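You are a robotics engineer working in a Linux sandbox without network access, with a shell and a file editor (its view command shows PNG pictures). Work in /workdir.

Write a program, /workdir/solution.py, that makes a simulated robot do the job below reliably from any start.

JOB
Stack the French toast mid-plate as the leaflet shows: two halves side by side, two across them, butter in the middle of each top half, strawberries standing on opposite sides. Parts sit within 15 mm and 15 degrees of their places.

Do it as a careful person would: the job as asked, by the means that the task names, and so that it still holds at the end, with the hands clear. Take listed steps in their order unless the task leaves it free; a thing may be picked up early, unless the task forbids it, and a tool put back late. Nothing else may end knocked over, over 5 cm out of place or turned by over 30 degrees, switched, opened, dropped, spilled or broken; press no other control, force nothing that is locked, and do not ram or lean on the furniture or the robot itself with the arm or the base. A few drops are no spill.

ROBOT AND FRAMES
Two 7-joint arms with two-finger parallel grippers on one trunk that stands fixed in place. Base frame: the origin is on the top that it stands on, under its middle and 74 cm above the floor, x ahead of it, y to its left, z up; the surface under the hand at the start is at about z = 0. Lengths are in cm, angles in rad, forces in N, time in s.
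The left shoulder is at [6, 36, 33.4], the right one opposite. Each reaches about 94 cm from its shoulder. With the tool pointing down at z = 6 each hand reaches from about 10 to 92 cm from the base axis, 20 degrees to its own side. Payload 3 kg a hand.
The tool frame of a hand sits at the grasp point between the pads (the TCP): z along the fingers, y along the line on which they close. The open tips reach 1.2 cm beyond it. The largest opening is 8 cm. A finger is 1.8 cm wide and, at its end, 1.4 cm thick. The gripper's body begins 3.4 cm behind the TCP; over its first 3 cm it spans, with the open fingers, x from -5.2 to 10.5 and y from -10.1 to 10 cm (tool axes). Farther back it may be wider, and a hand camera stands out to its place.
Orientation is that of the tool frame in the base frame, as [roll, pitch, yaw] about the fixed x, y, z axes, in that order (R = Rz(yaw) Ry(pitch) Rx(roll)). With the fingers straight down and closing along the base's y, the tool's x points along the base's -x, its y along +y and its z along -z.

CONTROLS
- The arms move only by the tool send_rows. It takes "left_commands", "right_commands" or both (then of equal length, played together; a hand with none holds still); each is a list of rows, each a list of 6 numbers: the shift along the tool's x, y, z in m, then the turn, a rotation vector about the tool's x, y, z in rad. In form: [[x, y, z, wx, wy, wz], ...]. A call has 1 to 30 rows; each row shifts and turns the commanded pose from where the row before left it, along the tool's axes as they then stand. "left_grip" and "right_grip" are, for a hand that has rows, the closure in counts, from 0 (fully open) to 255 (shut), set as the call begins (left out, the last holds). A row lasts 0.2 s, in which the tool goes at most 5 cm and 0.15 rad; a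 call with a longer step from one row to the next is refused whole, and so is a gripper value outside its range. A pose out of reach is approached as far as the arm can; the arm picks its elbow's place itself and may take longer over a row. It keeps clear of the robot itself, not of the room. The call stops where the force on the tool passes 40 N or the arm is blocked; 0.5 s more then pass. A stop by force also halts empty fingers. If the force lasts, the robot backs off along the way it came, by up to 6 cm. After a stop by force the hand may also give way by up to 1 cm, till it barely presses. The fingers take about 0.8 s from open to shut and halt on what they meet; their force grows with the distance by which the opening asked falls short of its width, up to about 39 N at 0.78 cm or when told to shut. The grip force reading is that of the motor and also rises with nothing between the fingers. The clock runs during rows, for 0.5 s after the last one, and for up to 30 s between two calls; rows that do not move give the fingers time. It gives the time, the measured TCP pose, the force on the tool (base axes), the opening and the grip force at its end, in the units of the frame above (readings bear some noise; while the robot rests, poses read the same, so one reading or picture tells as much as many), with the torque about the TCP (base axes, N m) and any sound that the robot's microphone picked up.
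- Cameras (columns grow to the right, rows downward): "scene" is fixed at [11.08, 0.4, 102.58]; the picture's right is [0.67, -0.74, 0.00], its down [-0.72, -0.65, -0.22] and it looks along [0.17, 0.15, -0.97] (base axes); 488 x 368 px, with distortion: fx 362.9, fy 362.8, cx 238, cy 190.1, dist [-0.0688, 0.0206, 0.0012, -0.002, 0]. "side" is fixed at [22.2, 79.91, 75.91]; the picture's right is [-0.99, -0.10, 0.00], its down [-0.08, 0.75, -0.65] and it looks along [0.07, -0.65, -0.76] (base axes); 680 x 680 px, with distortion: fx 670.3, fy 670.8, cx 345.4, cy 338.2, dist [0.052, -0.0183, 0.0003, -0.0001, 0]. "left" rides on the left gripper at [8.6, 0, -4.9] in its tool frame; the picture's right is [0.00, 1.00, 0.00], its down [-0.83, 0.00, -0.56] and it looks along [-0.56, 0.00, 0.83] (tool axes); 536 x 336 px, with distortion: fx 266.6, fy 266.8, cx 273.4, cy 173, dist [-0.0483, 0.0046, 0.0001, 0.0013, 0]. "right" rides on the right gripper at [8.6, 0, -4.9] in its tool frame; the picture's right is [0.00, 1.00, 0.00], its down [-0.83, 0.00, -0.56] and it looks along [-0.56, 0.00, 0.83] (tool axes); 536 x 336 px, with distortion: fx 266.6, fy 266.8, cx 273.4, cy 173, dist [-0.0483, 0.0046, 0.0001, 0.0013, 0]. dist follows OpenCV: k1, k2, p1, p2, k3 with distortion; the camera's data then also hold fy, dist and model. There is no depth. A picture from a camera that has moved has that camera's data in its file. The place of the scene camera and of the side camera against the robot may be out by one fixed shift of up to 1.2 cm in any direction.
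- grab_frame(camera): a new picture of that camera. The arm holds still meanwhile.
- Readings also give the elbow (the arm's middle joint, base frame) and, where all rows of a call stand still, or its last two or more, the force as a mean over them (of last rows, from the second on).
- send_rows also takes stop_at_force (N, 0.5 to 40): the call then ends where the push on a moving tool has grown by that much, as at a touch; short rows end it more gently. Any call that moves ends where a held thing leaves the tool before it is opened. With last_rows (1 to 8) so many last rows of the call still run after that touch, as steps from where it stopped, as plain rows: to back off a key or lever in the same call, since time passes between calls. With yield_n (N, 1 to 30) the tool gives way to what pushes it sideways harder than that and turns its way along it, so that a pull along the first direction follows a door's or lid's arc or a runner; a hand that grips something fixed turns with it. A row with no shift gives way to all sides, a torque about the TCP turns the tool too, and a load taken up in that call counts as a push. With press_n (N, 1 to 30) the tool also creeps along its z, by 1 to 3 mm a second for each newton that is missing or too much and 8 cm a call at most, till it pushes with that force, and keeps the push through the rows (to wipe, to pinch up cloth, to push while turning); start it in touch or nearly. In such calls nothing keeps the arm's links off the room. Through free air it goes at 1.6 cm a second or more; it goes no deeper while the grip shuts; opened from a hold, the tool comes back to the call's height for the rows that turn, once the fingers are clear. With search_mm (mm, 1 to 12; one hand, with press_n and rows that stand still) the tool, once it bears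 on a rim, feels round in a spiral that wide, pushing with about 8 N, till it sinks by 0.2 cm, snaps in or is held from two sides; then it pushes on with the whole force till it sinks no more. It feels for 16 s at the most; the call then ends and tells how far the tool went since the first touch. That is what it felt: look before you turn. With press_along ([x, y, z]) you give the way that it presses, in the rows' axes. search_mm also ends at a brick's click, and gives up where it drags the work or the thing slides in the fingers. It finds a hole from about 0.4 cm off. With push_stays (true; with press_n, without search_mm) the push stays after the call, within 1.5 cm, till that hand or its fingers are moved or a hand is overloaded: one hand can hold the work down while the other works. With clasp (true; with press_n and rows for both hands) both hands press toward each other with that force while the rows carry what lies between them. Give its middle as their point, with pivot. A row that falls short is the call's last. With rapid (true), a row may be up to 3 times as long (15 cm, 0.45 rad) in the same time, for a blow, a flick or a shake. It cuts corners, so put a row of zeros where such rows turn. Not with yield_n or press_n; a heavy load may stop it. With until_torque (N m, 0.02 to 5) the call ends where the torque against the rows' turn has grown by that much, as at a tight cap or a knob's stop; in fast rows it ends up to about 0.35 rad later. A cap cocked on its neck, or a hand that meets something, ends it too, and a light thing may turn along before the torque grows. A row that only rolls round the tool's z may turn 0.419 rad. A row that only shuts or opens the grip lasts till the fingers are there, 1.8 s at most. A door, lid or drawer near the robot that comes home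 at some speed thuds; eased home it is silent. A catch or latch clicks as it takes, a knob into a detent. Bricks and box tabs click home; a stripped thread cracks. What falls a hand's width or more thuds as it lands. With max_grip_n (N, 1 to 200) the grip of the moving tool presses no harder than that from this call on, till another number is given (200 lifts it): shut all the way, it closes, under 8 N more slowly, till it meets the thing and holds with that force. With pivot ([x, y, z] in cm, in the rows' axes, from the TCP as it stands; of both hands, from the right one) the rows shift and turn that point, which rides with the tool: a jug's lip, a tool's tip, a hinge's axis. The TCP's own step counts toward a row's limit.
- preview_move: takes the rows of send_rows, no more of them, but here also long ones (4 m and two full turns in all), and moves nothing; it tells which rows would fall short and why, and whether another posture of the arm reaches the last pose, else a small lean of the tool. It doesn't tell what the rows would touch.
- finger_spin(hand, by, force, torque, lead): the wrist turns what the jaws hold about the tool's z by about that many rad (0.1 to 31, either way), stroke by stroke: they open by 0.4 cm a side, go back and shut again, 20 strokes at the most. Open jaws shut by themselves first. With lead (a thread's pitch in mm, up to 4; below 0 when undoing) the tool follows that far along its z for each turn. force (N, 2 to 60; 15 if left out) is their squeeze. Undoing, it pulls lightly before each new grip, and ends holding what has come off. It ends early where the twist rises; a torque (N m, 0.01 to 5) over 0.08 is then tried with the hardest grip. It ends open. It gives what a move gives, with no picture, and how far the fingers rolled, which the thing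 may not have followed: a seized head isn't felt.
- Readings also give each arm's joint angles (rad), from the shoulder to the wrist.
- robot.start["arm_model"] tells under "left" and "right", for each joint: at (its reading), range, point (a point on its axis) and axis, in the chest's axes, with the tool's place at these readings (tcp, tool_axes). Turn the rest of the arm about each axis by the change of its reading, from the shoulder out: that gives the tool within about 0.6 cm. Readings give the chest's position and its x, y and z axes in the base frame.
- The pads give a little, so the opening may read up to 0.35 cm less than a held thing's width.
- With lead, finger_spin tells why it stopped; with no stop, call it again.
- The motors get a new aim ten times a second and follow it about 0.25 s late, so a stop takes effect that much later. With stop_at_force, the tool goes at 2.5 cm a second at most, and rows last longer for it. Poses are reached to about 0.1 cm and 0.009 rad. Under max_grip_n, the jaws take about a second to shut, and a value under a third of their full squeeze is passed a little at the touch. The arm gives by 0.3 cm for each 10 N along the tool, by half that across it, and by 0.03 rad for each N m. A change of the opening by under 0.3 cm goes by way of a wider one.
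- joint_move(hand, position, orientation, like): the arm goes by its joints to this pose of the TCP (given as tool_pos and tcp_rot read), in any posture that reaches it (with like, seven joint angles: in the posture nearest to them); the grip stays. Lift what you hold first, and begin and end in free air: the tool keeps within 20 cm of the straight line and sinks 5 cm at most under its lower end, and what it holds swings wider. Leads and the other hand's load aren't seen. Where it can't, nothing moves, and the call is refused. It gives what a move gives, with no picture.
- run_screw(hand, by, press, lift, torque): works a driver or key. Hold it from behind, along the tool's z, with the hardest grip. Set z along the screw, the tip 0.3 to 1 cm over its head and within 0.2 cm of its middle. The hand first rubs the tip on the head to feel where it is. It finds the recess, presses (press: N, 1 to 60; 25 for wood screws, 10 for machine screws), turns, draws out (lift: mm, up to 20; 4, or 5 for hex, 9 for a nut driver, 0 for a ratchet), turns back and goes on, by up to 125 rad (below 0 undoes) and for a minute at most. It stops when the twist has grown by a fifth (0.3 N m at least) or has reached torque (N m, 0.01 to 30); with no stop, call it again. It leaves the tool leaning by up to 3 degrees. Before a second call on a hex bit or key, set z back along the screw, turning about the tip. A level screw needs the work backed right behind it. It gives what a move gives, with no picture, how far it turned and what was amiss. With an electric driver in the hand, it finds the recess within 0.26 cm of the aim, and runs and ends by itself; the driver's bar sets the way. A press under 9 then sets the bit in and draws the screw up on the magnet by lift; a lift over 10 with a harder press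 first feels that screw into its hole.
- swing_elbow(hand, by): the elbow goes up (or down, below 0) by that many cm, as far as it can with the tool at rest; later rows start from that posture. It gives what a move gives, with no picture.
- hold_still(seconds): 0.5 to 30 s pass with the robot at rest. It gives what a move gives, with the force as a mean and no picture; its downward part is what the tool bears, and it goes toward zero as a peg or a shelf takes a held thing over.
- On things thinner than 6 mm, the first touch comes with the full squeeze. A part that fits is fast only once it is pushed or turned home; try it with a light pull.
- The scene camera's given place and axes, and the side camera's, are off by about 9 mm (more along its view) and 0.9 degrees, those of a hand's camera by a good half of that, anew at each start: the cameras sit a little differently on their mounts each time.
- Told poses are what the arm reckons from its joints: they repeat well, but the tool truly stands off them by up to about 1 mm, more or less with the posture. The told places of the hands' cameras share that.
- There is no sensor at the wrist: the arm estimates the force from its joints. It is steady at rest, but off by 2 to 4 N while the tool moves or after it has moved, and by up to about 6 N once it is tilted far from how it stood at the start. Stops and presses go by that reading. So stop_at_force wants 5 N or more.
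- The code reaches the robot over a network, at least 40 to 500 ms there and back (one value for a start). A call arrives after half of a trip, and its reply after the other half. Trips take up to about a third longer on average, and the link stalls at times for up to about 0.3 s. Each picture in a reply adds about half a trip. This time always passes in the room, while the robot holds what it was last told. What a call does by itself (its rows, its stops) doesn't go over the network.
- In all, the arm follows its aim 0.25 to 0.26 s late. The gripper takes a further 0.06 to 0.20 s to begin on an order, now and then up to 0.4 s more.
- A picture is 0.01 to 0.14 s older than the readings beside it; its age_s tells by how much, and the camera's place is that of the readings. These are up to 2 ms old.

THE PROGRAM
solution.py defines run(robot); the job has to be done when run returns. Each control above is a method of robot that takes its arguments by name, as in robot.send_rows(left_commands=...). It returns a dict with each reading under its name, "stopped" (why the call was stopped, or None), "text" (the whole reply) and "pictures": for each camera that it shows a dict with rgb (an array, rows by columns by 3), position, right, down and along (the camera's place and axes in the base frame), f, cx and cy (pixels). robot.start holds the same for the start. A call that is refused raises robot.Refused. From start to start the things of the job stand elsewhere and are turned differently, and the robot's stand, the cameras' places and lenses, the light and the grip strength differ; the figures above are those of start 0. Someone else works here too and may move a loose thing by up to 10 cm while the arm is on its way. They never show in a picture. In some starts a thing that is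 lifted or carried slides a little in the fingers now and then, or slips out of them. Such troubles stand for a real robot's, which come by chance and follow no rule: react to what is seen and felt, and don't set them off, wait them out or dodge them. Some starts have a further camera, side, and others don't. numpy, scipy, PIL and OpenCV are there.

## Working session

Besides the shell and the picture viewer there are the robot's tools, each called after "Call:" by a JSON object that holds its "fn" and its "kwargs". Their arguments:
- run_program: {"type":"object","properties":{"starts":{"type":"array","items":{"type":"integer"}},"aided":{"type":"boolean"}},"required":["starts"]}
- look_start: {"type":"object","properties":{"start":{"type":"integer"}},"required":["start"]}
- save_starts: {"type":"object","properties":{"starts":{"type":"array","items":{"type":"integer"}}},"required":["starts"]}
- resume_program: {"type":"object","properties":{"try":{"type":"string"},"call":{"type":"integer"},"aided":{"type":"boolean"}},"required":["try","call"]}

Start 0 reads:
clock: 0.0
left_tool_pos: [41.4, 45.07, 28.91]
left_tcp_rot: [-3.142, -0.002, -3.14]
left_force: [0.0, 0.0, 0.0]
left_ft_torque: [0.0, 0.0, 0.0]
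left_finger_gap: 8.0
left_grip_force: 0.1
left_joint angles: [-0.253, -0.515, 0.003, 2.698, 0.002, 0.958, -0.251]
left_elbow: [-2.09, 33.9, 64.99]
right_tool_pos: [60.0, 3.54, 34.65]
right_tcp_rot: [-3.141, 0.002, -3.14]
right_force: [0.0, 0.0, 0.0]
right_ft_torque: [0.0, 0.0, 0.0]
right_finger_gap: 8.0
right_grip_force: 0.0
right_joint angles: [0.571, 0.37, 0.073, 1.531, -0.028, 1.243, 0.648]
right_elbow: [21.71, -25.2, 59.9]
chest position: [0.0, -0.0, 33.4]
chest axes: [[1.0, 0.0004, 0.0], [-0.0004, 1.0, 0.0], [0.0, 0.0, 1.0]]
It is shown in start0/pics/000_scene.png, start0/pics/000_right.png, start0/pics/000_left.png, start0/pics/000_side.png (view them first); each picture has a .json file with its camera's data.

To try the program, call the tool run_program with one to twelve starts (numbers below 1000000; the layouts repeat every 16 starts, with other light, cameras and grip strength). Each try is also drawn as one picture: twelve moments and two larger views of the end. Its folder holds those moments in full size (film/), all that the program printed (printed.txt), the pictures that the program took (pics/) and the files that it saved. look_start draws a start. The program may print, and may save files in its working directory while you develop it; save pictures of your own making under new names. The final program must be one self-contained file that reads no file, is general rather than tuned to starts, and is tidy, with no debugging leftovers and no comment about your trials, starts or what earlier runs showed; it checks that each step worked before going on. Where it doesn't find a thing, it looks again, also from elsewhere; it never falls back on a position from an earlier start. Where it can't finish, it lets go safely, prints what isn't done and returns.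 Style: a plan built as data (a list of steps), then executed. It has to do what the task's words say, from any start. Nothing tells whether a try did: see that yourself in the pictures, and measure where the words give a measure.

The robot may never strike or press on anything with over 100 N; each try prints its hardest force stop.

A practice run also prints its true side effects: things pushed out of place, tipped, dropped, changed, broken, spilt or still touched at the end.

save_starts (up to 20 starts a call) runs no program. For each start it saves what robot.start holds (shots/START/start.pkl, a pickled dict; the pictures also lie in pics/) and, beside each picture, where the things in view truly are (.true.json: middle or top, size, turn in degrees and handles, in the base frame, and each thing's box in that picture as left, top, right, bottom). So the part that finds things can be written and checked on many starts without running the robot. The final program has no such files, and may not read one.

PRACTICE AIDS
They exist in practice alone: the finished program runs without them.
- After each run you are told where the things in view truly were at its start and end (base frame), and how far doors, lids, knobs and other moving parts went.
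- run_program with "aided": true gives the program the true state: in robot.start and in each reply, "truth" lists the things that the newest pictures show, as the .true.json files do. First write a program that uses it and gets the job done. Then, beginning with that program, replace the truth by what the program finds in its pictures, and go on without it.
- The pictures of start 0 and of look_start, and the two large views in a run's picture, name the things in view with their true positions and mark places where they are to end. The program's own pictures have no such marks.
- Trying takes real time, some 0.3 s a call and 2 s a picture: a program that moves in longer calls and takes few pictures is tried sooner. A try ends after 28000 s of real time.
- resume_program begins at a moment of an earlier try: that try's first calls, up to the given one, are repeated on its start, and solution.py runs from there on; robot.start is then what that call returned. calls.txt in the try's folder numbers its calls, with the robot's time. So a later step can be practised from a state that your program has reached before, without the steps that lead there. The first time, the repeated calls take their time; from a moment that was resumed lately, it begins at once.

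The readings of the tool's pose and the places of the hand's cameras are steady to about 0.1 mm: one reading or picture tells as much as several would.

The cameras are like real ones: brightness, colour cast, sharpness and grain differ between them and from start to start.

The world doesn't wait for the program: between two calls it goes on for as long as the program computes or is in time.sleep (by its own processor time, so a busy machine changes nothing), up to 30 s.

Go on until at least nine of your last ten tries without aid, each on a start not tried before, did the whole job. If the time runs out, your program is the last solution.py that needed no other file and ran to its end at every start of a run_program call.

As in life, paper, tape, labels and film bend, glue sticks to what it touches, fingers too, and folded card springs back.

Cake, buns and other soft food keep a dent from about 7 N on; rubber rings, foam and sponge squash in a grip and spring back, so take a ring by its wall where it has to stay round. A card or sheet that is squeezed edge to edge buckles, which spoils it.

```bash
cd /workdir; ls -laR . | head -50; cat start0/pics/*.json; nproc; python3 -V
```

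```text
.:
total 16
drwxr-xr-x  4 agent agent 4096 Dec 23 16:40 .
drwxr-xr-x 22 root  root  4096 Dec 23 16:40 ..
drwxr-xr-x  2 agent agent 4096 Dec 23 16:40 pics
drwxr-xr-x  3 agent agent 4096 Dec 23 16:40 start0

./pics:
total 8
drwxr-xr-x 2 agent agent 4096 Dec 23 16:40 .
drwxr-xr-x 4 agent agent 4096 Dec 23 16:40 ..

./start0:
total 12
drwxr-xr-x 3 agent agent 4096 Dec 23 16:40 .
drwxr-xr-x 4 agent agent 4096 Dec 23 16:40 ..
drwxr-xr-x 2 agent agent 4096 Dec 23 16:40 pics

./start0/pics:
total 1384
drwxr-xr-x 2 agent agent   4096 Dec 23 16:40 .
drwxr-xr-x 3 agent agent   4096 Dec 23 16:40 ..
-rw-r--r-- 1 agent agent    271 Jan  1  1970 000_left.json
-rw-r--r-- 1 agent agent 238429 Jan  1  1970 000_left.png
-rw-r--r-- 1 agent agent    270 Jan  1  1970 000_right.json
-rw-r--r-- 1 agent agent 277792 Jan  1  1970 000_right.png
-rw-r--r-- 1 agent agent    270 Jan  1  1970 000_scene.json
-rw-r--r-- 1 agent agent 257542 Jan  1  1970 000_scene.png
-rw-r--r-- 1 agent agent    270 Jan  1  1970 000_side.json
-rw-r--r-- 1 agent agent 611608 Jan  1  1970 000_side.png
{"position": [32.73, 45.04, 33.87], "right": [-0.0002, 1.0, -0.001], "down": [0.8287, 0.0008, 0.5597], "along": [0.5597, -0.0008, -0.8287], "f": 266.6, "cx": 273.4, "cy": 173.0, "fy": 266.8, "dist": [-0.0483, 0.0046, 0.0001, 0.0013, 0], "model": "radial", "age_s": 0.016}{"position": [51.39, 3.44, 39.54], "right": [-0.0004, 1.0, -0.0001], "down": [0.8272, 0.0004, 0.5619], "along": [0.5619, 0.0001, -0.8272], "f": 266.6, "cx": 273.4, "cy": 173.0, "fy": 266.8, "dist": [-0.0483, 0.0046, 0.0001, 0.0013, 0], "model": "radial", "age_s": 0.043}{"position": [11.08, 0.4, 102.58], "right": [0.6682, -0.744, 0.0], "down": [-0.725, -0.6512, -0.2244], "along": [0.1669, 0.1499, -0.9745], "f": 362.9, "cx": 238.0, "cy": 190.1, "fy": 362.8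, "dist": [-0.0688, 0.0206, 0.0012, -0.002, 0], "model": "radial", "age_s": 0.075}{"position": [22.2, 79.91, 75.91], "right": [-0.995, -0.1003, 0.0], "down": [-0.076, 0.7534, -0.6532], "along": [0.0655, -0.6499, -0.7572], "f": 670.3, "cx": 345.4, "cy": 338.2, "fy": 670.8, "dist": [0.052, -0.0183, 0.0003, -0.0001, 0], "model": "radial", "age_s": 0.07}2
Python 3.13.15
```

View /workdir/start0/pics/000_scene.png

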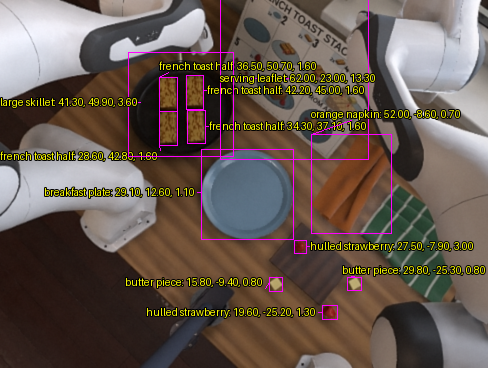

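View /workdir/start0/pics/000_right.png

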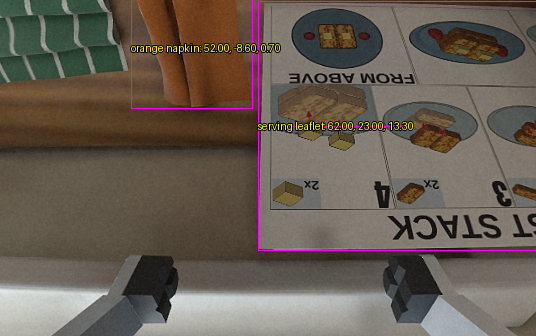

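View /workdir/start0/pics/000_left.png

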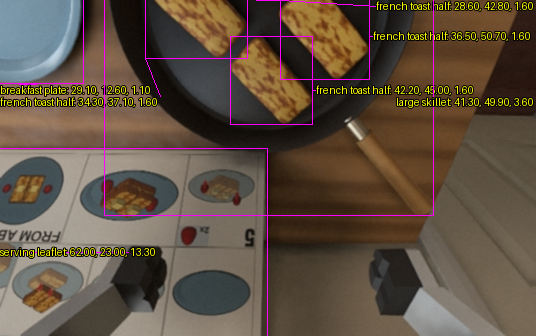

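View /workdir/start0/pics/000_side.png

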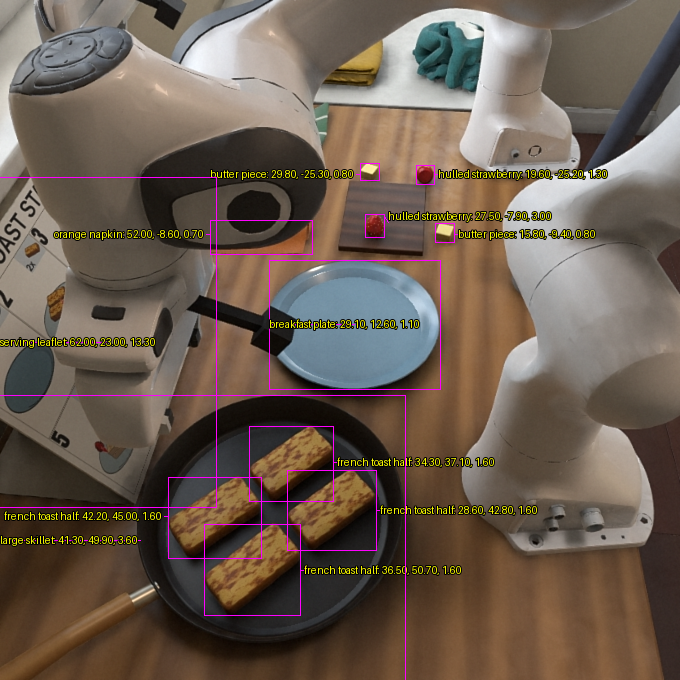

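Call:
{"fn": "save_starts", "kwargs": {"starts": [0,1,2,3,4,5,6,7,8,9,10,11,12,13,14,15]}}

```text
shots/0: start.pkl, pics/000_scene.true.json, pics/000_right.true.json, pics/000_left.true.json, pics/000_side.true.json
shots/1: start.pkl, pics/000_scene.true.json, pics/000_right.true.json, pics/000_left.true.json, pics/000_side.true.json
shots/2: start.pkl, pics/000_scene.true.json, pics/000_right.true.json, pics/000_left.true.json, pics/000_side.true.json
shots/3: start.pkl, pics/000_scene.true.json, pics/000_right.true.json, pics/000_left.true.json, pics/000_side.true.json
shots/4: start.pkl, pics/000_scene.true.json, pics/000_right.true.json, pics/000_left.true.json, pics/000_side.true.json
shots/5: start.pkl, pics/000_scene.true.json, pics/000_right.true.json, pics/000_left.true.json, pics/000_side.true.json
shots/6: start.pkl, pics/000_scene.true.json, pics/000_right.true.json, pics/000_left.true.json, pics/000_side.true.json
shots/7: start.pkl, pics/000_scene.true.json, pics/000_right.true.json, pics/000_left.true.json, pics/000_side.true.json
shots/8: start.pkl, pics/000_scene.true.json, pics/000_right.true.json, pics/000_left.true.json, pics/000_side.true.json
shots/9: start.pkl, pics/000_scene.true.json, pics/000_right.true.json, pics/000_left.true.json, pics/000_side.true.json
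shots/10: start.pkl, pics/000_scene.true.json, pics/000_right.true.json, pics/000_left.true.json, pics/000_side.true.json
shots/11: start.pkl, pics/000_scene.true.json, pics/000_right.true.json, pics/000_left.true.json, pics/000_side.true.json
shots/12: start.pkl, pics/000_scene.true.json, pics/000_right.true.json, pics/000_left.true.json, pics/000_side.true.json
shots/13: start.pkl, pics/000_scene.true.json, pics/000_right.true.json, pics/000_left.true.json, pics/000_side.true.json
shots/14: start.pkl, pics/000_scene.true.json, pics/000_right.true.json, pics/000_left.true.json, pics/000_side.true.json
shots/15: start.pkl, pics/000_scene.true.json, pics/000_right.true.json, pics/000_left.true.json, pics/000_side.true.json
```

```bash
cd /workdir; ls -R shots | head -40; cat shots/0/pics/*scene.true.json; python3 -c "
import pickle
d=pickle.load(open('shots/0/start.pkl','rb'))
for k,v in d.items():
    if k=='pictures':
        for c,p in v.items(): print(c,{a:(b if a!='rgb' else b.shape) for a,b in p.items()})
    else: print(k,v)
"
```

```text
shots:
0
1
10
11
12
13
14
15
2
3
4
5
6
7
8
9

shots/0:
pics
start.pkl

shots/0/pics:
000_left.json
000_left.png
000_left.true.json
000_right.json
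000_right.png
000_right.true.json
000_scene.json
000_scene.png
000_scene.true.json
000_side.json
000_side.png
000_side.true.json

shots/1:
pics
start.pkl

{"time_s": 0.0, "things": [{"name": "breakfast plate", "centre": [29.1, 12.6, 1.1], "size": [25.6, 25.6, 2.1], "yaw": -81.0, "tilt": 0, "foot_top_z": [0.0, 2.1], "box": [201, 149, 293, 239]}, {"name": "french toast half", "centre": [36.5, 50.7, 1.6], "size": [9.9, 4.9, 2.2], "yaw": -133.0, "tilt": 0, "foot_top_z": [0.5, 2.7], "box": [159, 77, 177, 111]}, {"name": "french toast half", "centre": [34.3, 37.1, 1.6], "size": [9.9, 4.9, 2.2], "yaw": -134.0, "tilt": 0, "foot_top_z": [0.5, 2.7], "box": [187, 110, 205, 143]}, {"name": "butter piece", "centre": [29.8, -25.3, 0.8], "size": [2.6, 2.6, 1.6], "yaw": -111.0, "tilt": 0, "foot_top_z": [0.0, 1.6], "box": [347, 277, 361, 290]}, {"name": "hulled strawberry", "centre": [27.5, -7.9, 3.0], "size": [3.2, 3.2, 3.6], "yaw": 53.0, "tilt": 0, "foot_top_z": [1.2, 4.8], "box": [294, 240, 306, 253]}, {"name": "french toast half", "centre": [28.6, 42.8, 1.6], "size": [9.9, 4.9, 2.2], "yaw": -136.0, "tilt": 0, "foot_top_z": [0.5, 2.7], "box": [159, 111, 177, 145]}, {"name": "french toast half", "centre": [42.2, 45.0, 1.6], "size": [9.9, 4.9, 2.2], "yaw": -137.0, "tilt": 0, "foot_top_z": [0.5, 2.7], "box": [186, 75, 203, 109]}, {"name": "butter piece", "centre": [15.8, -9.4, 0.8], "size": [2.6, 2.6, 1.6], "yaw": -14.0, "tilt": 0, "foot_top_z": [0.0, 1.6], "box": [269, 277, 282, 291]}, {"name": "hulled strawberry", "centre": [19.6, -25.2, 1.3], "size": [3.2, 3.2, 3.6], "yaw": 117.0, "tilt": 108, "foot_top_z": [-1.0, 3.6], "box": [322, 305, 337, 319]}, {"name": "large skillet", "centre": [41.3, 49.9, 3.6], "size": [47.3, 30.4, 7.3], "yaw": -135.0, "tilt": 0, "foot_top_z": [0.0, 7.3], "box":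 [128, 52, 233, 156]}, {"name": "serving leaflet", "centre": [62.0, 23.0, 13.3], "size": [42.0, 19.3, 26.5], "yaw": -90.0, "tilt": 0, "foot_top_z": [0.0, 26.5], "box": [220, -7, 368, 159]}, {"name": "orange napkin", "centre": [52.0, -8.6, 0.7], "corners": [[38.9, -2.7, 0.1], [39.3, -15.7, 1.6], [64.5, -13.5, 0.1], [65.1, -0.2, 0.1]], "top_z": 3.3, "own_corners": [[38.8, -12.5, 0.1], [64.5, -13.5, 0.1], [65.1, -0.2, 0.1], [38.9, -2.7, 0.1]], "lies_open": 0.46, "box": [311, 134, 391, 233]}]}stopped None
text clock: 0.0
left_tool_pos: [41.4, 45.07, 28.91]
left_tcp_rot: [-3.142, -0.002, -3.14]
left_force: [0.0, 0.0, 0.0]
left_ft_torque: [0.0, 0.0, 0.0]
left_finger_gap: 8.0
left_grip_force: 0.1
left_joint angles: [-0.253, -0.515, 0.003, 2.698, 0.002, 0.958, -0.251]
left_elbow: [-2.09, 33.9, 64.99]
right_tool_pos: [60.0, 3.54, 34.65]
right_tcp_rot: [-3.141, 0.002, -3.14]
right_force: [0.0, 0.0, 0.0]
right_ft_torque: [0.0, 0.0, 0.0]
right_finger_gap: 8.0
right_grip_force: 0.0
right_joint angles: [0.571, 0.37, 0.073, 1.531, -0.028, 1.243, 0.648]
right_elbow: [21.71, -25.2, 59.9]
chest position: [0.0, -0.0, 33.4]
chest axes: [[1.0, 0.0004, 0.0], [-0.0004, 1.0, 0.0], [0.0, 0.0, 1.0]]
clock 0.0
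left_tool_pos [41.4, 45.07, 28.91]
left_tcp_rot [-3.142, -0.002, -3.14]
left_force [0.0, 0.0, 0.0]
left_ft_torque [0.0, 0.0, 0.0]
left_finger_gap 8.0
left_grip_force 0.1
left_joint angles [-0.253, -0.515, 0.003, 2.698, 0.002, 0.958, -0.251]
left_elbow [-2.09, 33.9, 64.99]
right_tool_pos [60.0, 3.54, 34.65]
right_tcp_rot [-3.141, 0.002, -3.14]
right_force [0.0, 0.0, 0.0]
right_ft_torque [0.0, 0.0, 0.0]
right_finger_gap 8.0
right_grip_force 0.0
right_joint angles [0.571, 0.37, 0.073, 1.531, -0.028, 1.243, 0.648]
right_elbow [21.71, -25.2, 59.9]
chest position [0.0, -0.0, 33.4]
chest axes [[1.0, 0.0004, 0.0], [-0.0004, 1.0, 0.0], [0.0, 0.0, 1.0]]
scene {'position': array([ 11.08,   0.4 , 102.58]), 'right': array([ 0.6682, -0.744 ,  0.    ]), 'down': array([-0.725 , -0.6512, -0.2244]), 'along': array([ 0.1669,  0.1499, -0.9745]), 'f': 362.9, 'cx': 238.0, 'cy': 190.1, 'fy': 362.8, 'dist': array([-0.0688,  0.0206,  0.0012, -0.002 ,  0.    ]), 'model': 'radial', 'age_s': 0.075, 'rgb': (368, 488, 3)}
right {'position': array([51.39,  3.44, 39.54]), 'right': array([-4.e-04,  1.e+00, -1.e-04]), 'down': array([8.272e-01, 4.000e-04, 5.619e-01]), 'along': array([ 5.619e-01,  1.000e-04, -8.272e-01]), 'f': 266.6, 'cx': 273.4, 'cy': 173.0, 'fy': 266.8, 'dist': array([-0.0483,  0.0046,  0.0001,  0.0013,  0.    ]), 'model': 'radial', 'age_s': 0.043, 'rgb': (336, 536, 3)}
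left {'position': array([32.73, 45.04, 33.87]), 'right': array([-2.e-04,  1.e+00, -1.e-03]), 'down': array([8.287e-01, 8.000e-04, 5.597e-01]), 'along': array([ 5.597e-01, -8.000e-04, -8.287e-01]), 'f': 266.6, 'cx': 273.4, 'cy': 173.0, 'fy': 266.8, 'dist': array([-0.0483,  0.0046,  0.0001,  0.0013,  0.    ]), 'model': 'radial', 'age_s': 0.016, 'rgb': (336, 536, 3)}
side {'position': array([22.2 , 79.91, 75.91]), 'right': array([-0.995 , -0.1003,  0.    ]), 'down': array([-0.076 ,  0.7534, -0.6532]), 'along': array([ 0.0655, -0.6499, -0.7572]), 'f': 670.3, 'cx': 345.4, 'cy': 338.2, 'fy': 670.8, 'dist': array([ 0.052 , -0.0183,  0.0003, -0.0001,  0.    ]), 'model': 'radial', 'age_s': 0.07, 'rgb': (680, 680, 3)}
arm_model {'left': {'at': [-0.25342, -0.51417, 0.00297, 2.69828, 0.00227, 0.95906, -0.2515], 'range': [[-2.86234, 2.86234], [-1.72788, 1.72788], [-2.86234, 2.86234], [0.10472, 3.03687], [-2.86234, 2.86234], [-0.57596, 3.12414], [-3.64774, 2.07694]], 'point': [[6.0, 36.0, 0.0], [6.0, 36.0, 0.0], [-9.04, 32.1, 27.52], [-2.09, 33.88, 31.58], [32.93, 42.88, 16.22], [32.93, 42.88, 16.22], [41.43, 45.06, 5.5]], 'axis': [[0.0, 0.0, -1.0], [-0.2508, 0.968, 0.0], [0.4761, 0.1233, -0.8707], [-0.2483, 0.9687, 0.0015], [-0.7919, -0.2038, 0.5756], [-0.2496, 0.9684, -0.0005], [0.0014, 0.0008, 1.0]], 'slides': [False, False, False, False, False, False, False], 'tcp': [41.42, 45.06, -4.5], 'tool_axes': [[-1.0, -0.0007, 0.0014], [-0.0007, 1.0, -0.0008], [-0.0014, -0.0008, -1.0]]}, 'right': {'at': [0.5716, 0.36966, 0.07278, 1.53013, -0.02827, 1.24215, 0.64752], 'range': [[-2.86234, 2.86234], [-1.72788, 1.72788], [-2.86234, 2.86234], [0.10472, 3.03687], [-2.86234, 2.86234], [-0.57596, 3.12414], [-3.64774, 2.07694]], 'point': [[6.0, -36.0, 0.0], [6.0, -36.0, 0.0], [15.6, -29.83, 29.47],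 [21.73, -25.17, 26.5], [52.96, -1.8, 21.94], [52.96, -1.8, 21.94], [59.99, 3.52, 11.24]], 'axis': [[0.0, 0.0, 1.0], [-0.5409, 0.8411, 0.0], [0.3038, 0.1954, 0.9325], [-0.5965, 0.8022, 0.0262], [0.7546, 0.5716, -0.3221], [-0.604, 0.797, -0.0005], [0.0009, 0.0001, -1.0]], 'slides': [False, False, False, False, False, False, False], 'tcp': [60.0, 3.52, 1.24], 'tool_axes': [[-1.0, -0.0009, -0.0009], [-0.0009, 1.0, 0.0001], [0.0009, 0.0001, -1.0]]}}
```

```bash
cd /workdir; python3 -c "
import pickle,json,glob,cv2,numpy as np
ims=[]
for s in range(16):
    d=pickle.load(open(f'shots/{s}/start.pkl','rb'))
    print('==',s,list(d['pictures']),d['left_tool_pos'],d['left_tcp_rot'],d['right_tool_pos'],d['right_tcp_rot'],d['chest position'],d['chest axes'][0], d['pictures']['scene']['position'], d['pictures']['scene']['rgb'].shape,d['pictures']['scene']['f'],d['pictures']['left']['rgb'].shape,d['pictures']['left']['f'])
    seen={}
    for f in glob.glob(f'shots/{s}/pics/*.true.json'):
        for t in json.load(open(f))['things']:
            seen[(t['name'],tuple(t['centre']))]=t
    for k,t in sorted(seen.items()):
        print('  ',t['name'],t['centre'],t.get('size'),t.get('yaw'),t.get('tilt'),t.get('foot_top_z'))
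    ims.append(cv2.resize(d['pictures']['scene']['rgb'][:,:,::-1],(488,368)))
cv2.imwrite('m1.png',np.vstack([np.hstack(ims[i*4:i*4+4]) for i in range(4)]))
"
```

```text
== 0 ['scene', 'right', 'left', 'side'] [41.4, 45.07, 28.91] [-3.142, -0.002, -3.14] [60.0, 3.54, 34.65] [-3.141, 0.002, -3.14] [0.0, -0.0, 33.4] [1.0, 0.0004, 0.0] [ 11.08   0.4  102.58] (368, 488, 3) 362.9 (336, 536, 3) 266.6
   breakfast plate [29.1, 12.6, 1.1] [25.6, 25.6, 2.1] -81.0 0 [0.0, 2.1]
   butter piece [15.8, -9.4, 0.8] [2.6, 2.6, 1.6] -14.0 0 [0.0, 1.6]
   butter piece [29.8, -25.3, 0.8] [2.6, 2.6, 1.6] -111.0 0 [0.0, 1.6]
   french toast half [28.6, 42.8, 1.6] [9.9, 4.9, 2.2] -136.0 0 [0.5, 2.7]
   french toast half [34.3, 37.1, 1.6] [9.9, 4.9, 2.2] -134.0 0 [0.5, 2.7]
   french toast half [36.5, 50.7, 1.6] [9.9, 4.9, 2.2] -133.0 0 [0.5, 2.7]
   french toast half [42.2, 45.0, 1.6] [9.9, 4.9, 2.2] -137.0 0 [0.5, 2.7]
   hulled strawberry [19.6, -25.2, 1.3] [3.2, 3.2, 3.6] 117.0 108 [-1.0, 3.6]
   hulled strawberry [27.5, -7.9, 3.0] [3.2, 3.2, 3.6] 53.0 0 [1.2, 4.8]
   large skillet [41.3, 49.9, 3.6] [47.3, 30.4, 7.3] -135.0 0 [0.0, 7.3]
   orange napkin [52.0, -8.6, 0.7] None None None None
   serving leaflet [62.0, 23.0, 13.3] [42.0, 19.3, 26.5] -90.0 0 [0.0, 26.5]
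== 1 ['scene', 'right', 'left', 'side'] [54.22, 25.39, 27.38] [-3.141, 0.003, 3.141] [61.08, -22.44, 28.95] [-3.141, 0.0, -3.142] [0.03, -0.01, 33.4] [1.0, 0.0, 0.0] [ 26.51  -1.04 102.16] (368, 488, 3) 357.8 (336, 536, 3) 266.6
   breakfast plate [30.5, 4.1, 1.1] [25.6, 25.6, 2.1] -94.0 0 [0.0, 2.1]
   butter piece [15.0, -21.4, 0.8] [2.6, 2.6, 1.6] -160.0 0 [0.0, 1.6]
   butter piece [23.1, -13.0, 1.5] [2.6, 2.6, 1.6] -176.0 40 [0.0, 2.9]
   french toast half [28.7, 33.3, 1.6] [9.9, 4.9, 2.2] -138.0 0 [0.5, 2.7]
   french toast half [34.1, 27.5, 1.6] [9.9, 4.9, 2.2] -136.0 0 [0.5, 2.7]
   french toast half [36.9, 40.9, 1.6] [9.9, 4.9, 2.2] -136.0 0 [0.5, 2.7]
   french toast half [42.3, 35.1, 1.6] [9.9, 4.9, 2.2] -139.0 0 [0.5, 2.7]
   garnish board [26.2, -23.0, 0.6] [14.0, 18.0, 1.2] 0.0 0 [0.0, 1.2]
   hulled strawberry [32.3, -19.5, 3.0] [3.2, 3.2, 3.6] 95.0 0 [1.2, 4.8]
   hulled strawberry [34.8, -29.6, 1.8] [3.2, 3.2, 3.6] -118.0 0 [0.0, 3.6]
   large skillet [41.7, 39.9, 3.6] [47.3, 30.4, 7.3] -137.0 0 [0.0, 7.3]
   orange napkin [52.0, -18.6, 0.7] None None None None
   serving leaflet [62.1, 16.9, 13.3] [42.0, 19.3, 26.5] -90.0 0 [0.0, 26.5]
   striped towel [50.9, -42.3, 0.5] None None None None
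== 2 ['scene', 'right', 'left', 'side'] [51.12, 43.59, 28.02] [3.141, 0.002, -3.14] [53.4, 0.62, 32.59] [-3.142, 0.0, -3.14] [-0.01, 0.01, 33.38] [1.0, 0.0004, 0.0] [  6.01  -4.2  107.29] (368, 488, 3) 292.2 (336, 536, 3) 266.6
   breakfast plate [32.6, 14.4, 1.1] [25.6, 25.6, 2.1] -93.0 0 [0.0, 2.1]
   butter piece [13.6, -9.0, 0.8] [2.6, 2.6, 1.6] 129.0 0 [0.0, 1.6]
   butter piece [15.2, 9.8, 0.8] [2.6, 2.6, 1.6] 113.0 0 [0.0, 1.6]
   french toast half [28.6, 42.8, 1.6] [9.9, 4.9, 2.2] -136.0 0 [0.5, 2.7]
   french toast half [34.3, 37.1, 1.6] [9.9, 4.9, 2.2] -134.0 0 [0.5, 2.7]
   french toast half [36.5, 50.7, 1.6] [9.9, 4.9, 2.2] -133.0 0 [0.5, 2.7]
   french toast half [42.2, 45.0, 1.6] [9.9, 4.9, 2.2] -137.0 0 [0.5, 2.7]
   garnish board [26.5, -15.8, 0.6] [14.0, 18.0, 1.2] -16.0 0 [0.0, 1.2]
   hulled strawberry [18.9, -24.7, 1.8] [3.2, 3.2, 3.6] 88.0 0 [0.0, 3.6]
   hulled strawberry [20.3, -17.4, 3.0] [3.2, 3.2, 3.6] 176.0 0 [1.2, 4.8]
   large skillet [41.3, 49.9, 3.6] [47.3, 30.4, 7.3] -135.0 0 [0.0, 7.3]
   orange napkin [52.0, -8.6, 0.7] None None None None
   serving leaflet [63.0, 26.7, 13.3] [42.0, 19.3, 26.5] -89.0 0 [0.0, 26.5]
== 3 ['scene', 'right', 'left', 'side'] [46.6, 48.84, 34.65] [-3.142, 0.0, 3.142] [58.69, -5.6, 25.26] [3.142, 0.002, 3.141] [0.02, 0.0, 33.4] [1.0, 0.0004, 0.0] [ -1.79   7.87 102.68] (368, 488, 3) 352.3 (336, 536, 3) 266.6
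   breakfast plate [30.0, 11.2, 1.1] [25.6, 25.6, 2.1] -92.0 0 [0.0, 2.1]
   butter piece [13.1, -1.9, 0.8] [2.6, 2.6, 1.6] -33.0 0 [0.0, 1.6]
   butter piece [18.5, -8.7, 1.7] [2.6, 2.6, 1.6] -131.0 33 [0.0, 3.4]
   french toast half [28.6, 42.8, 1.6] [9.9, 4.9, 2.2] -136.0 0 [0.5, 2.7]
   french toast half [34.3, 37.1, 1.6] [9.9, 4.9, 2.2] -134.0 0 [0.5, 2.7]
   french toast half [36.5, 50.7, 1.6] [9.9, 4.9, 2.2] -133.0 0 [0.5, 2.7]
   french toast half [42.2, 45.0, 1.6] [9.9, 4.9, 2.2] -137.0 0 [0.5, 2.7]
   garnish board [26.2, -13.0, 0.6] [14.0, 18.0, 1.2] 0.0 0 [0.0, 1.2]
   hulled strawberry [15.2, -15.2, 1.8] [3.2, 3.2, 3.6] 122.0 0 [0.0, 3.6]
   hulled strawberry [24.1, -25.4, 1.3] [3.2, 3.2, 3.6] -147.0 108 [-1.3, 3.9]
   large skillet [41.3, 49.9, 3.6] [47.3, 30.4, 7.3] -135.0 0 [0.0, 7.3]
   orange napkin [52.0, -8.6, 0.7] None None None None
   serving leaflet [62.3, 24.5, 13.3] [42.0, 19.3, 26.5] -89.0 0 [0.0, 26.5]
   striped towel [50.9, -32.3, 0.5] None None None None
== 4 ['scene', 'right', 'left', 'side'] [44.25, 29.83, 32.81] [3.142, 0.0, -3.14] [52.08, -15.64, 30.35] [3.141, 0.0, 3.142] [-0.01, 0.01, 33.38] [1.0, 0.0004, 0.0] [-23.91 -10.77 130.2 ] (368, 488, 3) 473.0 (336, 536, 3) 266.6
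   breakfast plate [27.1, 5.5, 1.1] [25.6, 25.6, 2.1] -98.0 0 [0.0, 2.1]
   butter piece [29.5, -12.2, 0.8] [2.6, 2.6, 1.6] -177.0 0 [0.0, 1.6]
   butter piece [35.1, -25.0, 0.8] [2.6, 2.6, 1.6] -135.0 0 [0.0, 1.6]
   french toast half [28.6, 32.8, 1.6] [9.9, 4.9, 2.2] -136.0 0 [0.5, 2.7]
   french toast half [34.3, 27.1, 1.6] [9.9, 4.9, 2.2] -134.0 0 [0.5, 2.7]
   french toast half [36.5, 40.7, 1.6] [9.9, 4.9, 2.2] -133.0 0 [0.5, 2.7]
   french toast half [42.2, 35.0, 1.6] [9.9, 4.9, 2.2] -137.0 0 [0.5, 2.7]
   garnish board [26.2, -23.0, 0.6] [14.0, 18.0, 1.2] 0.0 0 [0.0, 1.2]
   hulled strawberry [13.6, -21.7, 1.8] [3.2, 3.2, 3.6] 14.0 0 [0.0, 3.6]
   hulled strawberry [16.1, -18.6, 1.3] [3.2, 3.2, 3.6] 87.0 108 [-1.0, 3.6]
   large skillet [41.3, 39.9, 3.6] [47.3, 30.4, 7.3] -135.0 0 [0.0, 7.3]
   orange napkin [52.0, -18.6, 0.7] None None None None
   serving leaflet [62.4, 14.2, 13.3] [42.0, 19.3, 26.5] -93.0 0 [0.0, 26.5]
   striped towel [50.9, -42.3, 0.5] None None None None
== 5 ['scene', 'right', 'left', 'side'] [47.67, 51.13, 33.15] [-3.142, 0.0, -3.141] [61.96, -5.94, 33.1] [3.142, 0.0, 3.142] [-0.01, -0.01, 33.4] [1.0, 0.0004, 0.0] [  8.06  21.36 106.65] (368, 488, 3) 382.4 (336, 536, 3) 266.6
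   breakfast plate [31.4, 16.1, 1.1] [25.6, 25.6, 2.1] -89.0 0 [0.0, 2.1]
   butter piece [13.4, 3.1, 0.8] [2.6, 2.6, 1.6] -139.0 0 [0.0, 1.6]
   butter piece [26.6, -18.6, 2.0] [2.6, 2.6, 1.6] 82.0 0 [1.2, 2.8]
   french toast half [28.6, 42.8, 1.6] [9.9, 4.9, 2.2] -136.0 0 [0.5, 2.7]
   french toast half [34.3, 37.1, 1.6] [9.9, 4.9, 2.2] -134.0 0 [0.5, 2.7]
   french toast half [36.5, 50.7, 1.6] [9.9, 4.9, 2.2] -133.0 0 [0.5, 2.7]
   french toast half [42.2, 45.0, 1.6] [9.9, 4.9, 2.2] -137.0 0 [0.5, 2.7]
   hulled strawberry [14.4, -17.9, 1.8] [3.2, 3.2, 3.6] 131.0 0 [0.0, 3.6]
   hulled strawberry [35.1, -27.4, 1.8] [3.2, 3.2, 3.6] 26.0 0 [0.0, 3.6]
   large skillet [41.3, 49.9, 3.6] [47.3, 30.4, 7.3] -135.0 0 [0.0, 7.3]
   orange napkin [52.0, -8.6, 0.7] None None None None
   serving leaflet [62.6, 22.3, 13.3] [42.0, 19.3, 26.5] -92.0 0 [0.0, 26.5]
   striped towel [50.9, -32.3, 0.5] None None None None
== 6 ['scene', 'right', 'left', 'side'] [60.26, 23.12, 32.74] [-3.142, 0.0, 3.141] [54.9, -23.46, 26.54] [-3.142, 0.0, -3.14] [-0.02, -0.01, 33.4] [1.0, 0.0004, 0.0] [ 4.75  7.96 99.05] (368, 488, 3) 467.9 (336, 536, 3) 266.6
   breakfast plate [32.0, -1.5, 1.1] [25.6, 25.6, 2.1] -90.0 0 [0.0, 2.1]
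   butter piece [27.7, -17.3, 0.8] [2.6, 2.6, 1.6] -88.0 0 [0.0, 1.6]
   butter piece [32.2, -39.5, 1.3] [2.6, 2.6, 1.6] -174.0 90 [0.0, 2.6]
   french toast half [28.6, 27.8, 1.6] [9.9, 4.9, 2.2] -136.0 0 [0.5, 2.7]
   french toast half [34.3, 22.1, 1.6] [9.9, 4.9, 2.2] -134.0 0 [0.5, 2.7]
   french toast half [36.5, 35.7, 1.6] [9.9, 4.9, 2.2] -133.0 0 [0.5, 2.7]
   french toast half [42.2, 30.0, 1.6] [9.9, 4.9, 2.2] -137.0 0 [0.5, 2.7]
   garnish board [26.2, -28.0, 0.6] [14.0, 18.0, 1.2] 0.0 0 [0.0, 1.2]
   hulled strawberry [34.8, -31.2, 1.8] [3.2, 3.2, 3.6] -106.0 0 [0.0, 3.6]
   hulled strawberry [35.8, -20.0, 1.8] [3.2, 3.2, 3.6] 100.0 0 [0.0, 3.6]
   large skillet [41.3, 34.9, 3.6] [47.3, 30.4, 7.3] -135.0 0 [0.0, 7.3]
   orange napkin [52.0, -23.6, 0.7] None None None None
   serving leaflet [62.4, 7.5, 13.3] [42.0, 19.3, 26.5] -90.0 0 [0.0, 26.5]
   striped towel [50.9, -47.3, 0.5] None None None None
== 7 ['scene', 'right', 'left', 'side'] [51.85, 27.51, 25.62] [-3.141, 0.0, 3.142] [52.32, -18.77, 29.91] [-3.141, 0.003, -3.14] [-0.0, -0.02, 33.41] [1.0, 0.0004, 0.0] [ -5.52  12.21 101.87] (368, 488, 3) 433.3 (336, 536, 3) 266.6
   breakfast plate [30.5, 4.6, 1.1] [25.6, 25.6, 2.1] -90.0 0 [0.0, 2.1]
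   butter piece [24.4, -15.4, 2.0] [2.6, 2.6, 1.6] -112.0 0 [1.2, 2.8]
   butter piece [35.1, -14.6, 0.8] [2.6, 2.6, 1.6] -97.0 0 [0.0, 1.6]
   french toast half [28.6, 32.8, 1.6] [9.9, 4.9, 2.2] -136.0 0 [0.5, 2.7]
   french toast half [34.3, 27.1, 1.6] [9.9, 4.9, 2.2] -134.0 0 [0.5, 2.7]
   french toast half [36.5, 40.7, 1.6] [9.9, 4.9, 2.2] -133.0 0 [0.5, 2.7]
   french toast half [42.2, 35.0, 1.6] [9.9, 4.9, 2.2] -137.0 0 [0.5, 2.7]
   garnish board [23.4, -23.1, 0.6] [14.0, 18.0, 1.2] -11.0 0 [0.0, 1.2]
   hulled strawberry [16.1, -12.1, 1.8] [3.2, 3.2, 3.6] -142.0 0 [0.0, 3.6]
   hulled strawberry [23.0, -35.9, 1.3] [3.2, 3.2, 3.6] -26.0 108 [-1.4, 4.0]
   large skillet [41.3, 39.9, 3.6] [47.3, 30.4, 7.3] -135.0 0 [0.0, 7.3]
   orange napkin [52.0, -18.6, 0.7] None None None None
   serving leaflet [62.2, 12.2, 13.3] [42.0, 19.3, 26.5] -88.0 0 [0.0, 26.5]
   striped towel [50.9, -42.3, 0.5] None None None None
== 8 ['scene', 'right', 'left', 'side'] [37.3, 48.05, 32.63] [3.142, 0.0, 3.142] [57.4, 8.5, 28.51] [-3.141, 0.0, -3.142] [-0.0, -0.01, 33.38] [1.0, 0.0, 0.0] [  5.19  -4.45 100.13] (368, 488, 3) 365.8 (336, 536, 3) 266.6
   breakfast plate [32.0, 13.5, 1.1] [25.6, 25.6, 2.1] -90.0 0 [0.0, 2.1]
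   butter piece [15.6, -22.4, 0.8] [2.6, 2.6, 1.6] 143.0 0 [0.0, 1.6]
   butter piece [32.9, -13.8, 2.0] [2.6, 2.6, 1.6] 133.0 0 [1.2, 2.8]
   french toast half [28.6, 42.8, 1.6] [9.9, 4.9, 2.2] -136.0 0 [0.5, 2.7]
   french toast half [34.3, 37.1, 1.6] [9.9, 4.9, 2.2] -134.0 0 [0.5, 2.7]
   french toast half [36.5, 50.7, 1.6] [9.9, 4.9, 2.2] -134.0 0 [0.5, 2.7]
   french toast half [42.2, 45.0, 1.6] [9.9, 4.9, 2.2] -137.0 0 [0.5, 2.7]
   hulled strawberry [14.9, 10.5, 1.8] [3.2, 3.2, 3.6] -77.0 0 [0.0, 3.6]
   hulled strawberry [17.4, 0.1, 1.3] [3.2, 3.2, 3.6] 8.0 108 [-1.4, 4.0]
   large skillet [41.4, 49.9, 3.6] [47.3, 30.4, 7.3] -135.0 0 [0.0, 7.3]
   orange napkin [52.0, -8.6, 0.7] None None None None
   serving leaflet [62.4, 23.1, 13.3] [42.0, 19.3, 26.5] -88.0 0 [0.0, 26.5]
== 9 ['scene', 'right', 'left', 'side'] [52.18, 25.02, 29.22] [-3.141, 0.0, -3.141] [56.55, -12.57, 33.03] [3.141, -0.002, -3.141] [0.0, -0.01, 33.39] [1.0, 0.0, 0.0] [  0.91 -11.97  98.54] (368, 488, 3) 418.3 (336, 536, 3) 266.6
   breakfast plate [32.2, 0.3, 1.1] [25.6, 25.6, 2.1] -87.0 0 [0.0, 2.1]
   butter piece [16.6, -32.7, 1.3] [2.6, 2.6, 1.6] -92.0 90 [0.0, 2.6]
   butter piece [32.5, -26.1, 2.0] [2.6, 2.6, 1.6] 85.0 0 [1.2, 2.8]
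   french toast half [28.6, 27.8, 1.6] [9.9, 4.9, 2.2] -136.0 0 [0.5, 2.7]
   french toast half [34.3, 22.1, 1.6] [9.9, 4.9, 2.2] -134.0 0 [0.5, 2.7]
   french toast half [36.5, 35.7, 1.6] [9.9, 4.9, 2.2] -134.0 0 [0.5, 2.7]
   french toast half [42.2, 30.0, 1.6] [9.9, 4.9, 2.2] -137.0 0 [0.5, 2.7]
   hulled strawberry [13.5, -7.1, 1.8] [3.2, 3.2, 3.6] 53.0 0 [0.0, 3.6]
   hulled strawberry [21.9, -27.6, 3.0] [3.2, 3.2, 3.6] 75.0 0 [1.2, 4.8]
   large skillet [41.4, 34.9, 3.6] [47.3, 30.4, 7.3] -135.0 0 [0.0, 7.3]
   orange napkin [52.0, -23.6, 0.7] None None None None
   serving leaflet [62.3, 8.2, 13.3] [42.0, 19.3, 26.5] -92.0 0 [0.0, 26.5]
== 10 ['scene', 'right', 'left', 'side'] [45.35, 44.16, 34.54] [-3.142, 0.0, -3.141] [48.14, 5.91, 26.02] [3.141, 0.0, 3.142] [0.0, -0.01, 33.4] [1.0, 0.0, 0.0] [ -5.93   0.12 104.27] (368, 488, 3) 303.8 (336, 536, 3) 266.6
   breakfast plate [30.5, 12.9, 1.1] [25.6, 25.6, 2.1] -92.0 0 [0.0, 2.1]
   butter piece [14.2, -14.8, 0.8] [2.6, 2.6, 1.6] -15.0 0 [0.0, 1.6]
   butter piece [28.2, -5.9, 2.0] [2.6, 2.6, 1.6] 102.0 0 [1.2, 2.8]
   french toast half [28.6, 42.8, 1.6] [9.9, 4.9, 2.2] -136.0 0 [0.5, 2.7]
   french toast half [34.3, 37.1, 1.6] [9.9, 4.9, 2.2] -134.0 0 [0.5, 2.7]
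   french toast half [36.5, 50.7, 1.6] [9.9, 4.9, 2.2] -134.0 0 [0.5, 2.7]
   french toast half [42.2, 45.0, 1.6] [9.9, 4.9, 2.2] -137.0 0 [0.5, 2.7]
   garnish board [26.4, -12.9, 0.6] [14.0, 18.0, 1.2] 0.0 0 [0.0, 1.2]
   hulled strawberry [13.9, -8.2, 1.8] [3.2, 3.2, 3.6] -166.0 0 [0.0, 3.6]
   hulled strawberry [15.0, -20.9, 1.8] [3.2, 3.2, 3.6] -117.0 0 [0.0, 3.6]
   large skillet [41.4, 49.9, 3.6] [47.3, 30.4, 7.3] -135.0 0 [0.0, 7.3]
   orange napkin [52.0, -8.6, 0.7] None None None None
   serving leaflet [62.9, 25.2, 13.3] [42.0, 19.3, 26.5] -91.0 0 [0.0, 26.5]
== 11 ['scene', 'right', 'left', 'side'] [49.25, 34.06, 32.09] [-3.141, 0.0, -3.141] [47.66, -9.23, 24.0] [3.142, 0.0, -3.14] [-0.02, -0.01, 33.38] [1.0, 0.0004, 0.0] [-0.24  9.2  95.3 ] (368, 488, 3) 457.6 (336, 536, 3) 266.6
   breakfast plate [32.7, 3.0, 1.1] [25.6, 25.6, 2.1] -92.0 0 [0.0, 2.1]
   butter piece [12.9, -13.6, 0.8] [2.6, 2.6, 1.6] 35.0 0 [0.0, 1.6]
   butter piece [22.5, -23.9, 2.0] [2.6, 2.6, 1.6] 62.0 0 [1.2, 2.8]
   french toast half [28.6, 32.8, 1.6] [9.9, 4.9, 2.2] -136.0 0 [0.5, 2.7]
   french toast half [34.3, 27.1, 1.6] [9.9, 4.9, 2.2] -134.0 0 [0.5, 2.7]
   french toast half [36.5, 40.7, 1.6] [9.9, 4.9, 2.2] -133.0 0 [0.5, 2.7]
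   french toast half [42.2, 35.0, 1.6] [9.9, 4.9, 2.2] -137.0 0 [0.5, 2.7]
   garnish board [25.0, -24.6, 0.6] [14.0, 18.0, 1.2] 7.0 0 [0.0, 1.2]
   hulled strawberry [12.8, -21.1, 1.8] [3.2, 3.2, 3.6] 13.0 0 [0.0, 3.6]
   hulled strawberry [31.1, -20.3, 3.0] [3.2, 3.2, 3.6] -46.0 0 [1.2, 4.8]
   large skillet [41.3, 39.9, 3.6] [47.3, 30.4, 7.3] -135.0 0 [0.0, 7.3]
   orange napkin [52.0, -18.6, 0.7] None None None None
   serving leaflet [62.1, 13.8, 13.3] [42.0, 19.3, 26.5] -93.0 0 [0.0, 26.5]
   striped towel [50.9, -42.3, 0.5] None None None None
== 12 ['scene', 'right', 'left', 'side'] [51.95, 0.67, 31.79] [3.141, 0.002, -3.141] [49.0, -44.09, 31.71] [-3.141, 0.0, -3.141] [-0.0, -0.02, 33.42] [1.0, 0.0004, 0.0] [ 3.34  1.45 99.71] (368, 488, 3) 382.2 (336, 536, 3) 266.6
   breakfast plate [31.8, -16.4, 1.1] [25.6, 25.6, 2.1] -90.0 0 [0.0, 2.1]
   butter piece [14.8, -26.8, 0.8] [2.6, 2.6, 1.6] 2.0 0 [0.0, 1.6]
   butter piece [17.4, -50.9, 0.8] [2.6, 2.6, 1.6] -134.0 0 [0.0, 1.6]
   french toast half [28.6, 12.8, 1.6] [9.9, 4.9, 2.2] -136.0 0 [0.5, 2.7]
   french toast half [34.3, 7.1, 1.6] [9.9, 4.9, 2.2] -134.0 0 [0.5, 2.7]
   french toast half [36.5, 20.7, 1.6] [9.9, 4.9, 2.2] -133.0 0 [0.5, 2.7]
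   french toast half [42.2, 15.0, 1.6] [9.9, 4.9, 2.2] -137.0 0 [0.5, 2.7]
   garnish board [26.2, -43.0, 0.6] [14.0, 18.0, 1.2] 0.0 0 [0.0, 1.2]
   hulled strawberry [24.4, -30.8, 1.3] [3.2, 3.2, 3.6] 180.0 108 [-1.3, 4.0]
   hulled strawberry [32.1, -40.3, 3.0] [3.2, 3.2, 3.6] 176.0 0 [1.2, 4.8]
   large skillet [41.4, 19.9, 3.6] [47.3, 30.4, 7.3] -135.0 0 [0.0, 7.3]
   orange napkin [52.0, -38.6, 0.7] None None None None
   serving leaflet [62.0, -6.4, 13.3] [42.0, 19.3, 26.5] -92.0 0 [0.0, 26.5]
   striped towel [51.0, -62.3, 0.5] None None None None
== 13 ['scene', 'right', 'left', 'side'] [62.06, 0.4, 33.31] [3.141, 0.0, 3.142] [8.46, -77.94, 24.11] [-3.142, 0.0, -3.14] [-0.0, 0.0, 33.4] [1.0, 0.0004, 0.0] [-9.11 -1.53 86.81] (368, 488, 3) 219.9 (336, 536, 3) 266.6
   breakfast plate [31.2, -16.2, 1.1] [25.6, 25.6, 2.1] -94.0 0 [0.0, 2.1]
   butter piece [15.6, -53.8, 0.8] [2.6, 2.6, 1.6] 89.0 0 [0.0, 1.6]
   butter piece [17.6, -49.3, 1.3] [2.6, 2.6, 1.6] 98.0 28 [0.0, 2.6]
   folded yellow t-shirt [41.5, -95.5, 3.1] [18.9, 22.9, 2.1] -89.0 0 [2.1, 4.2]
   folded yellow t-shirt [42.5, -95.0, 1.0] [18.9, 22.9, 2.1] -91.0 0 [-0.2, 2.2]
   french toast half [19.4, 7.5, 1.1] [9.9, 4.9, 2.2] -56.0 0 [0.0, 2.2]
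   french toast half [34.3, 7.1, 1.6] [9.9, 4.9, 2.2] -134.0 0 [0.5, 2.7]
   french toast half [36.5, 20.7, 1.6] [9.9, 4.9, 2.2] -133.0 0 [0.5, 2.7]
   french toast half [42.2, 15.0, 1.6] [9.9, 4.9, 2.2] -137.0 0 [0.5, 2.7]
   hulled strawberry [22.7, -55.6, 1.3] [3.2, 3.2, 3.6] 42.0 108 [-1.3, 3.9]
   hulled strawberry [32.3, -34.8, 3.0] [3.2, 3.2, 3.6] -49.0 0 [1.2, 4.8]
   large skillet [41.4, 19.9, 3.6] [47.3, 30.4, 7.3] -135.0 0 [0.0, 7.3]
   serving leaflet [62.2, -6.0, 13.3] [42.0, 19.3, 26.5] -92.0 0 [0.0, 26.5]
   teal t-shirt [13.9, -95.9, 3.3] None None None None
== 14 ['scene', 'right', 'left', 'side'] [40.93, 50.94, 32.74] [-3.142, 0.0, -3.138] [59.06, 3.29, 24.41] [-3.141, 0.0, -3.142] [0.01, 0.0, 33.41] [1.0, 0.0004, 0.0] [ 10.47  17.17 101.46] (368, 488, 3) 445.4 (336, 536, 3) 266.6
   breakfast plate [29.6, 16.3, 1.1] [25.6, 25.6, 2.1] -93.0 0 [0.0, 2.1]
   butter piece [23.3, -22.0, 2.0] [2.6, 2.6, 1.6] -53.0 0 [1.2, 2.8]
   butter piece [35.5, -8.4, 0.8] [2.6, 2.6, 1.6] 174.0 0 [0.0, 1.6]
   french toast half [28.6, 42.8, 1.6] [9.9, 4.9, 2.2] -136.0 0 [0.5, 2.7]
   french toast half [34.3, 37.1, 1.6] [9.9, 4.9, 2.2] -134.0 0 [0.5, 2.7]
   french toast half [36.5, 50.7, 1.6] [9.9, 4.9, 2.2] -133.0 0 [0.5, 2.7]
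   french toast half [42.2, 45.0, 1.6] [9.9, 4.9, 2.2] -137.0 0 [0.5, 2.7]
   garnish board [25.2, -13.8, 0.6] [14.0, 18.0, 1.2] 0.0 0 [0.0, 1.2]
   hulled strawberry [13.9, -16.9, 1.8] [3.2, 3.2, 3.6] 125.0 0 [0.0, 3.6]
   hulled strawberry [27.7, -14.0, 3.0] [3.2, 3.2, 3.6] 98.0 0 [1.2, 4.8]
   large skillet [41.3, 49.9, 3.6] [47.3, 30.4, 7.3] -135.0 0 [0.0, 7.3]
   orange napkin [52.0, -8.6, 0.7] None None None None
   serving leaflet [62.5, 28.1, 13.3] [42.0, 19.3, 26.5] -92.0 0 [0.0, 26.5]
   striped towel [50.9, -32.3, 0.5] None None None None
== 15 ['scene', 'right', 'left', 'side'] [42.75, 51.82, 26.74] [-3.141, 0.0, 3.141] [63.68, 6.26, 28.05] [-3.141, 0.0, -3.141] [-0.01, -0.0, 33.39] [1.0, 0.0, 0.0] [ 21.02  11.73 105.89] (368, 488, 3) 413.0 (336, 536, 3) 266.6
   breakfast plate [32.6, 13.2, 1.1] [25.6, 25.6, 2.1] -98.0 0 [0.0, 2.1]
   butter piece [22.3, -22.8, 1.4] [2.6, 2.6, 1.6] 99.0 37 [0.0, 2.8]
   butter piece [32.9, -16.2, 2.0] [2.6, 2.6, 1.6] 171.0 0 [1.2, 2.8]
   french toast half [28.6, 42.8, 1.6] [9.9, 4.9, 2.2] -136.0 0 [0.5, 2.7]
   french toast half [34.3, 37.1, 1.6] [9.9, 4.9, 2.2] -134.0 0 [0.5, 2.7]
   french toast half [36.5, 50.7, 1.6] [9.9, 4.9, 2.2] -134.0 0 [0.5, 2.7]
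   french toast half [42.2, 45.0, 1.6] [9.9, 4.9, 2.2] -137.0 0 [0.5, 2.7]
   hulled strawberry [14.4, -23.1, 1.8] [3.2, 3.2, 3.6] 94.0 0 [0.0, 3.6]
   hulled strawberry [20.3, -4.8, 3.0] [3.2, 3.2, 3.6] 168.0 0 [1.2, 4.8]
   large skillet [41.4, 49.9, 3.6] [47.3, 30.4, 7.3] -135.0 0 [0.0, 7.3]
   orange napkin [52.0, -8.6, 0.7] None None None None
   serving leaflet [62.0, 25.4, 13.3] [42.0, 19.3, 26.5] -90.0 0 [0.0, 26.5]
```

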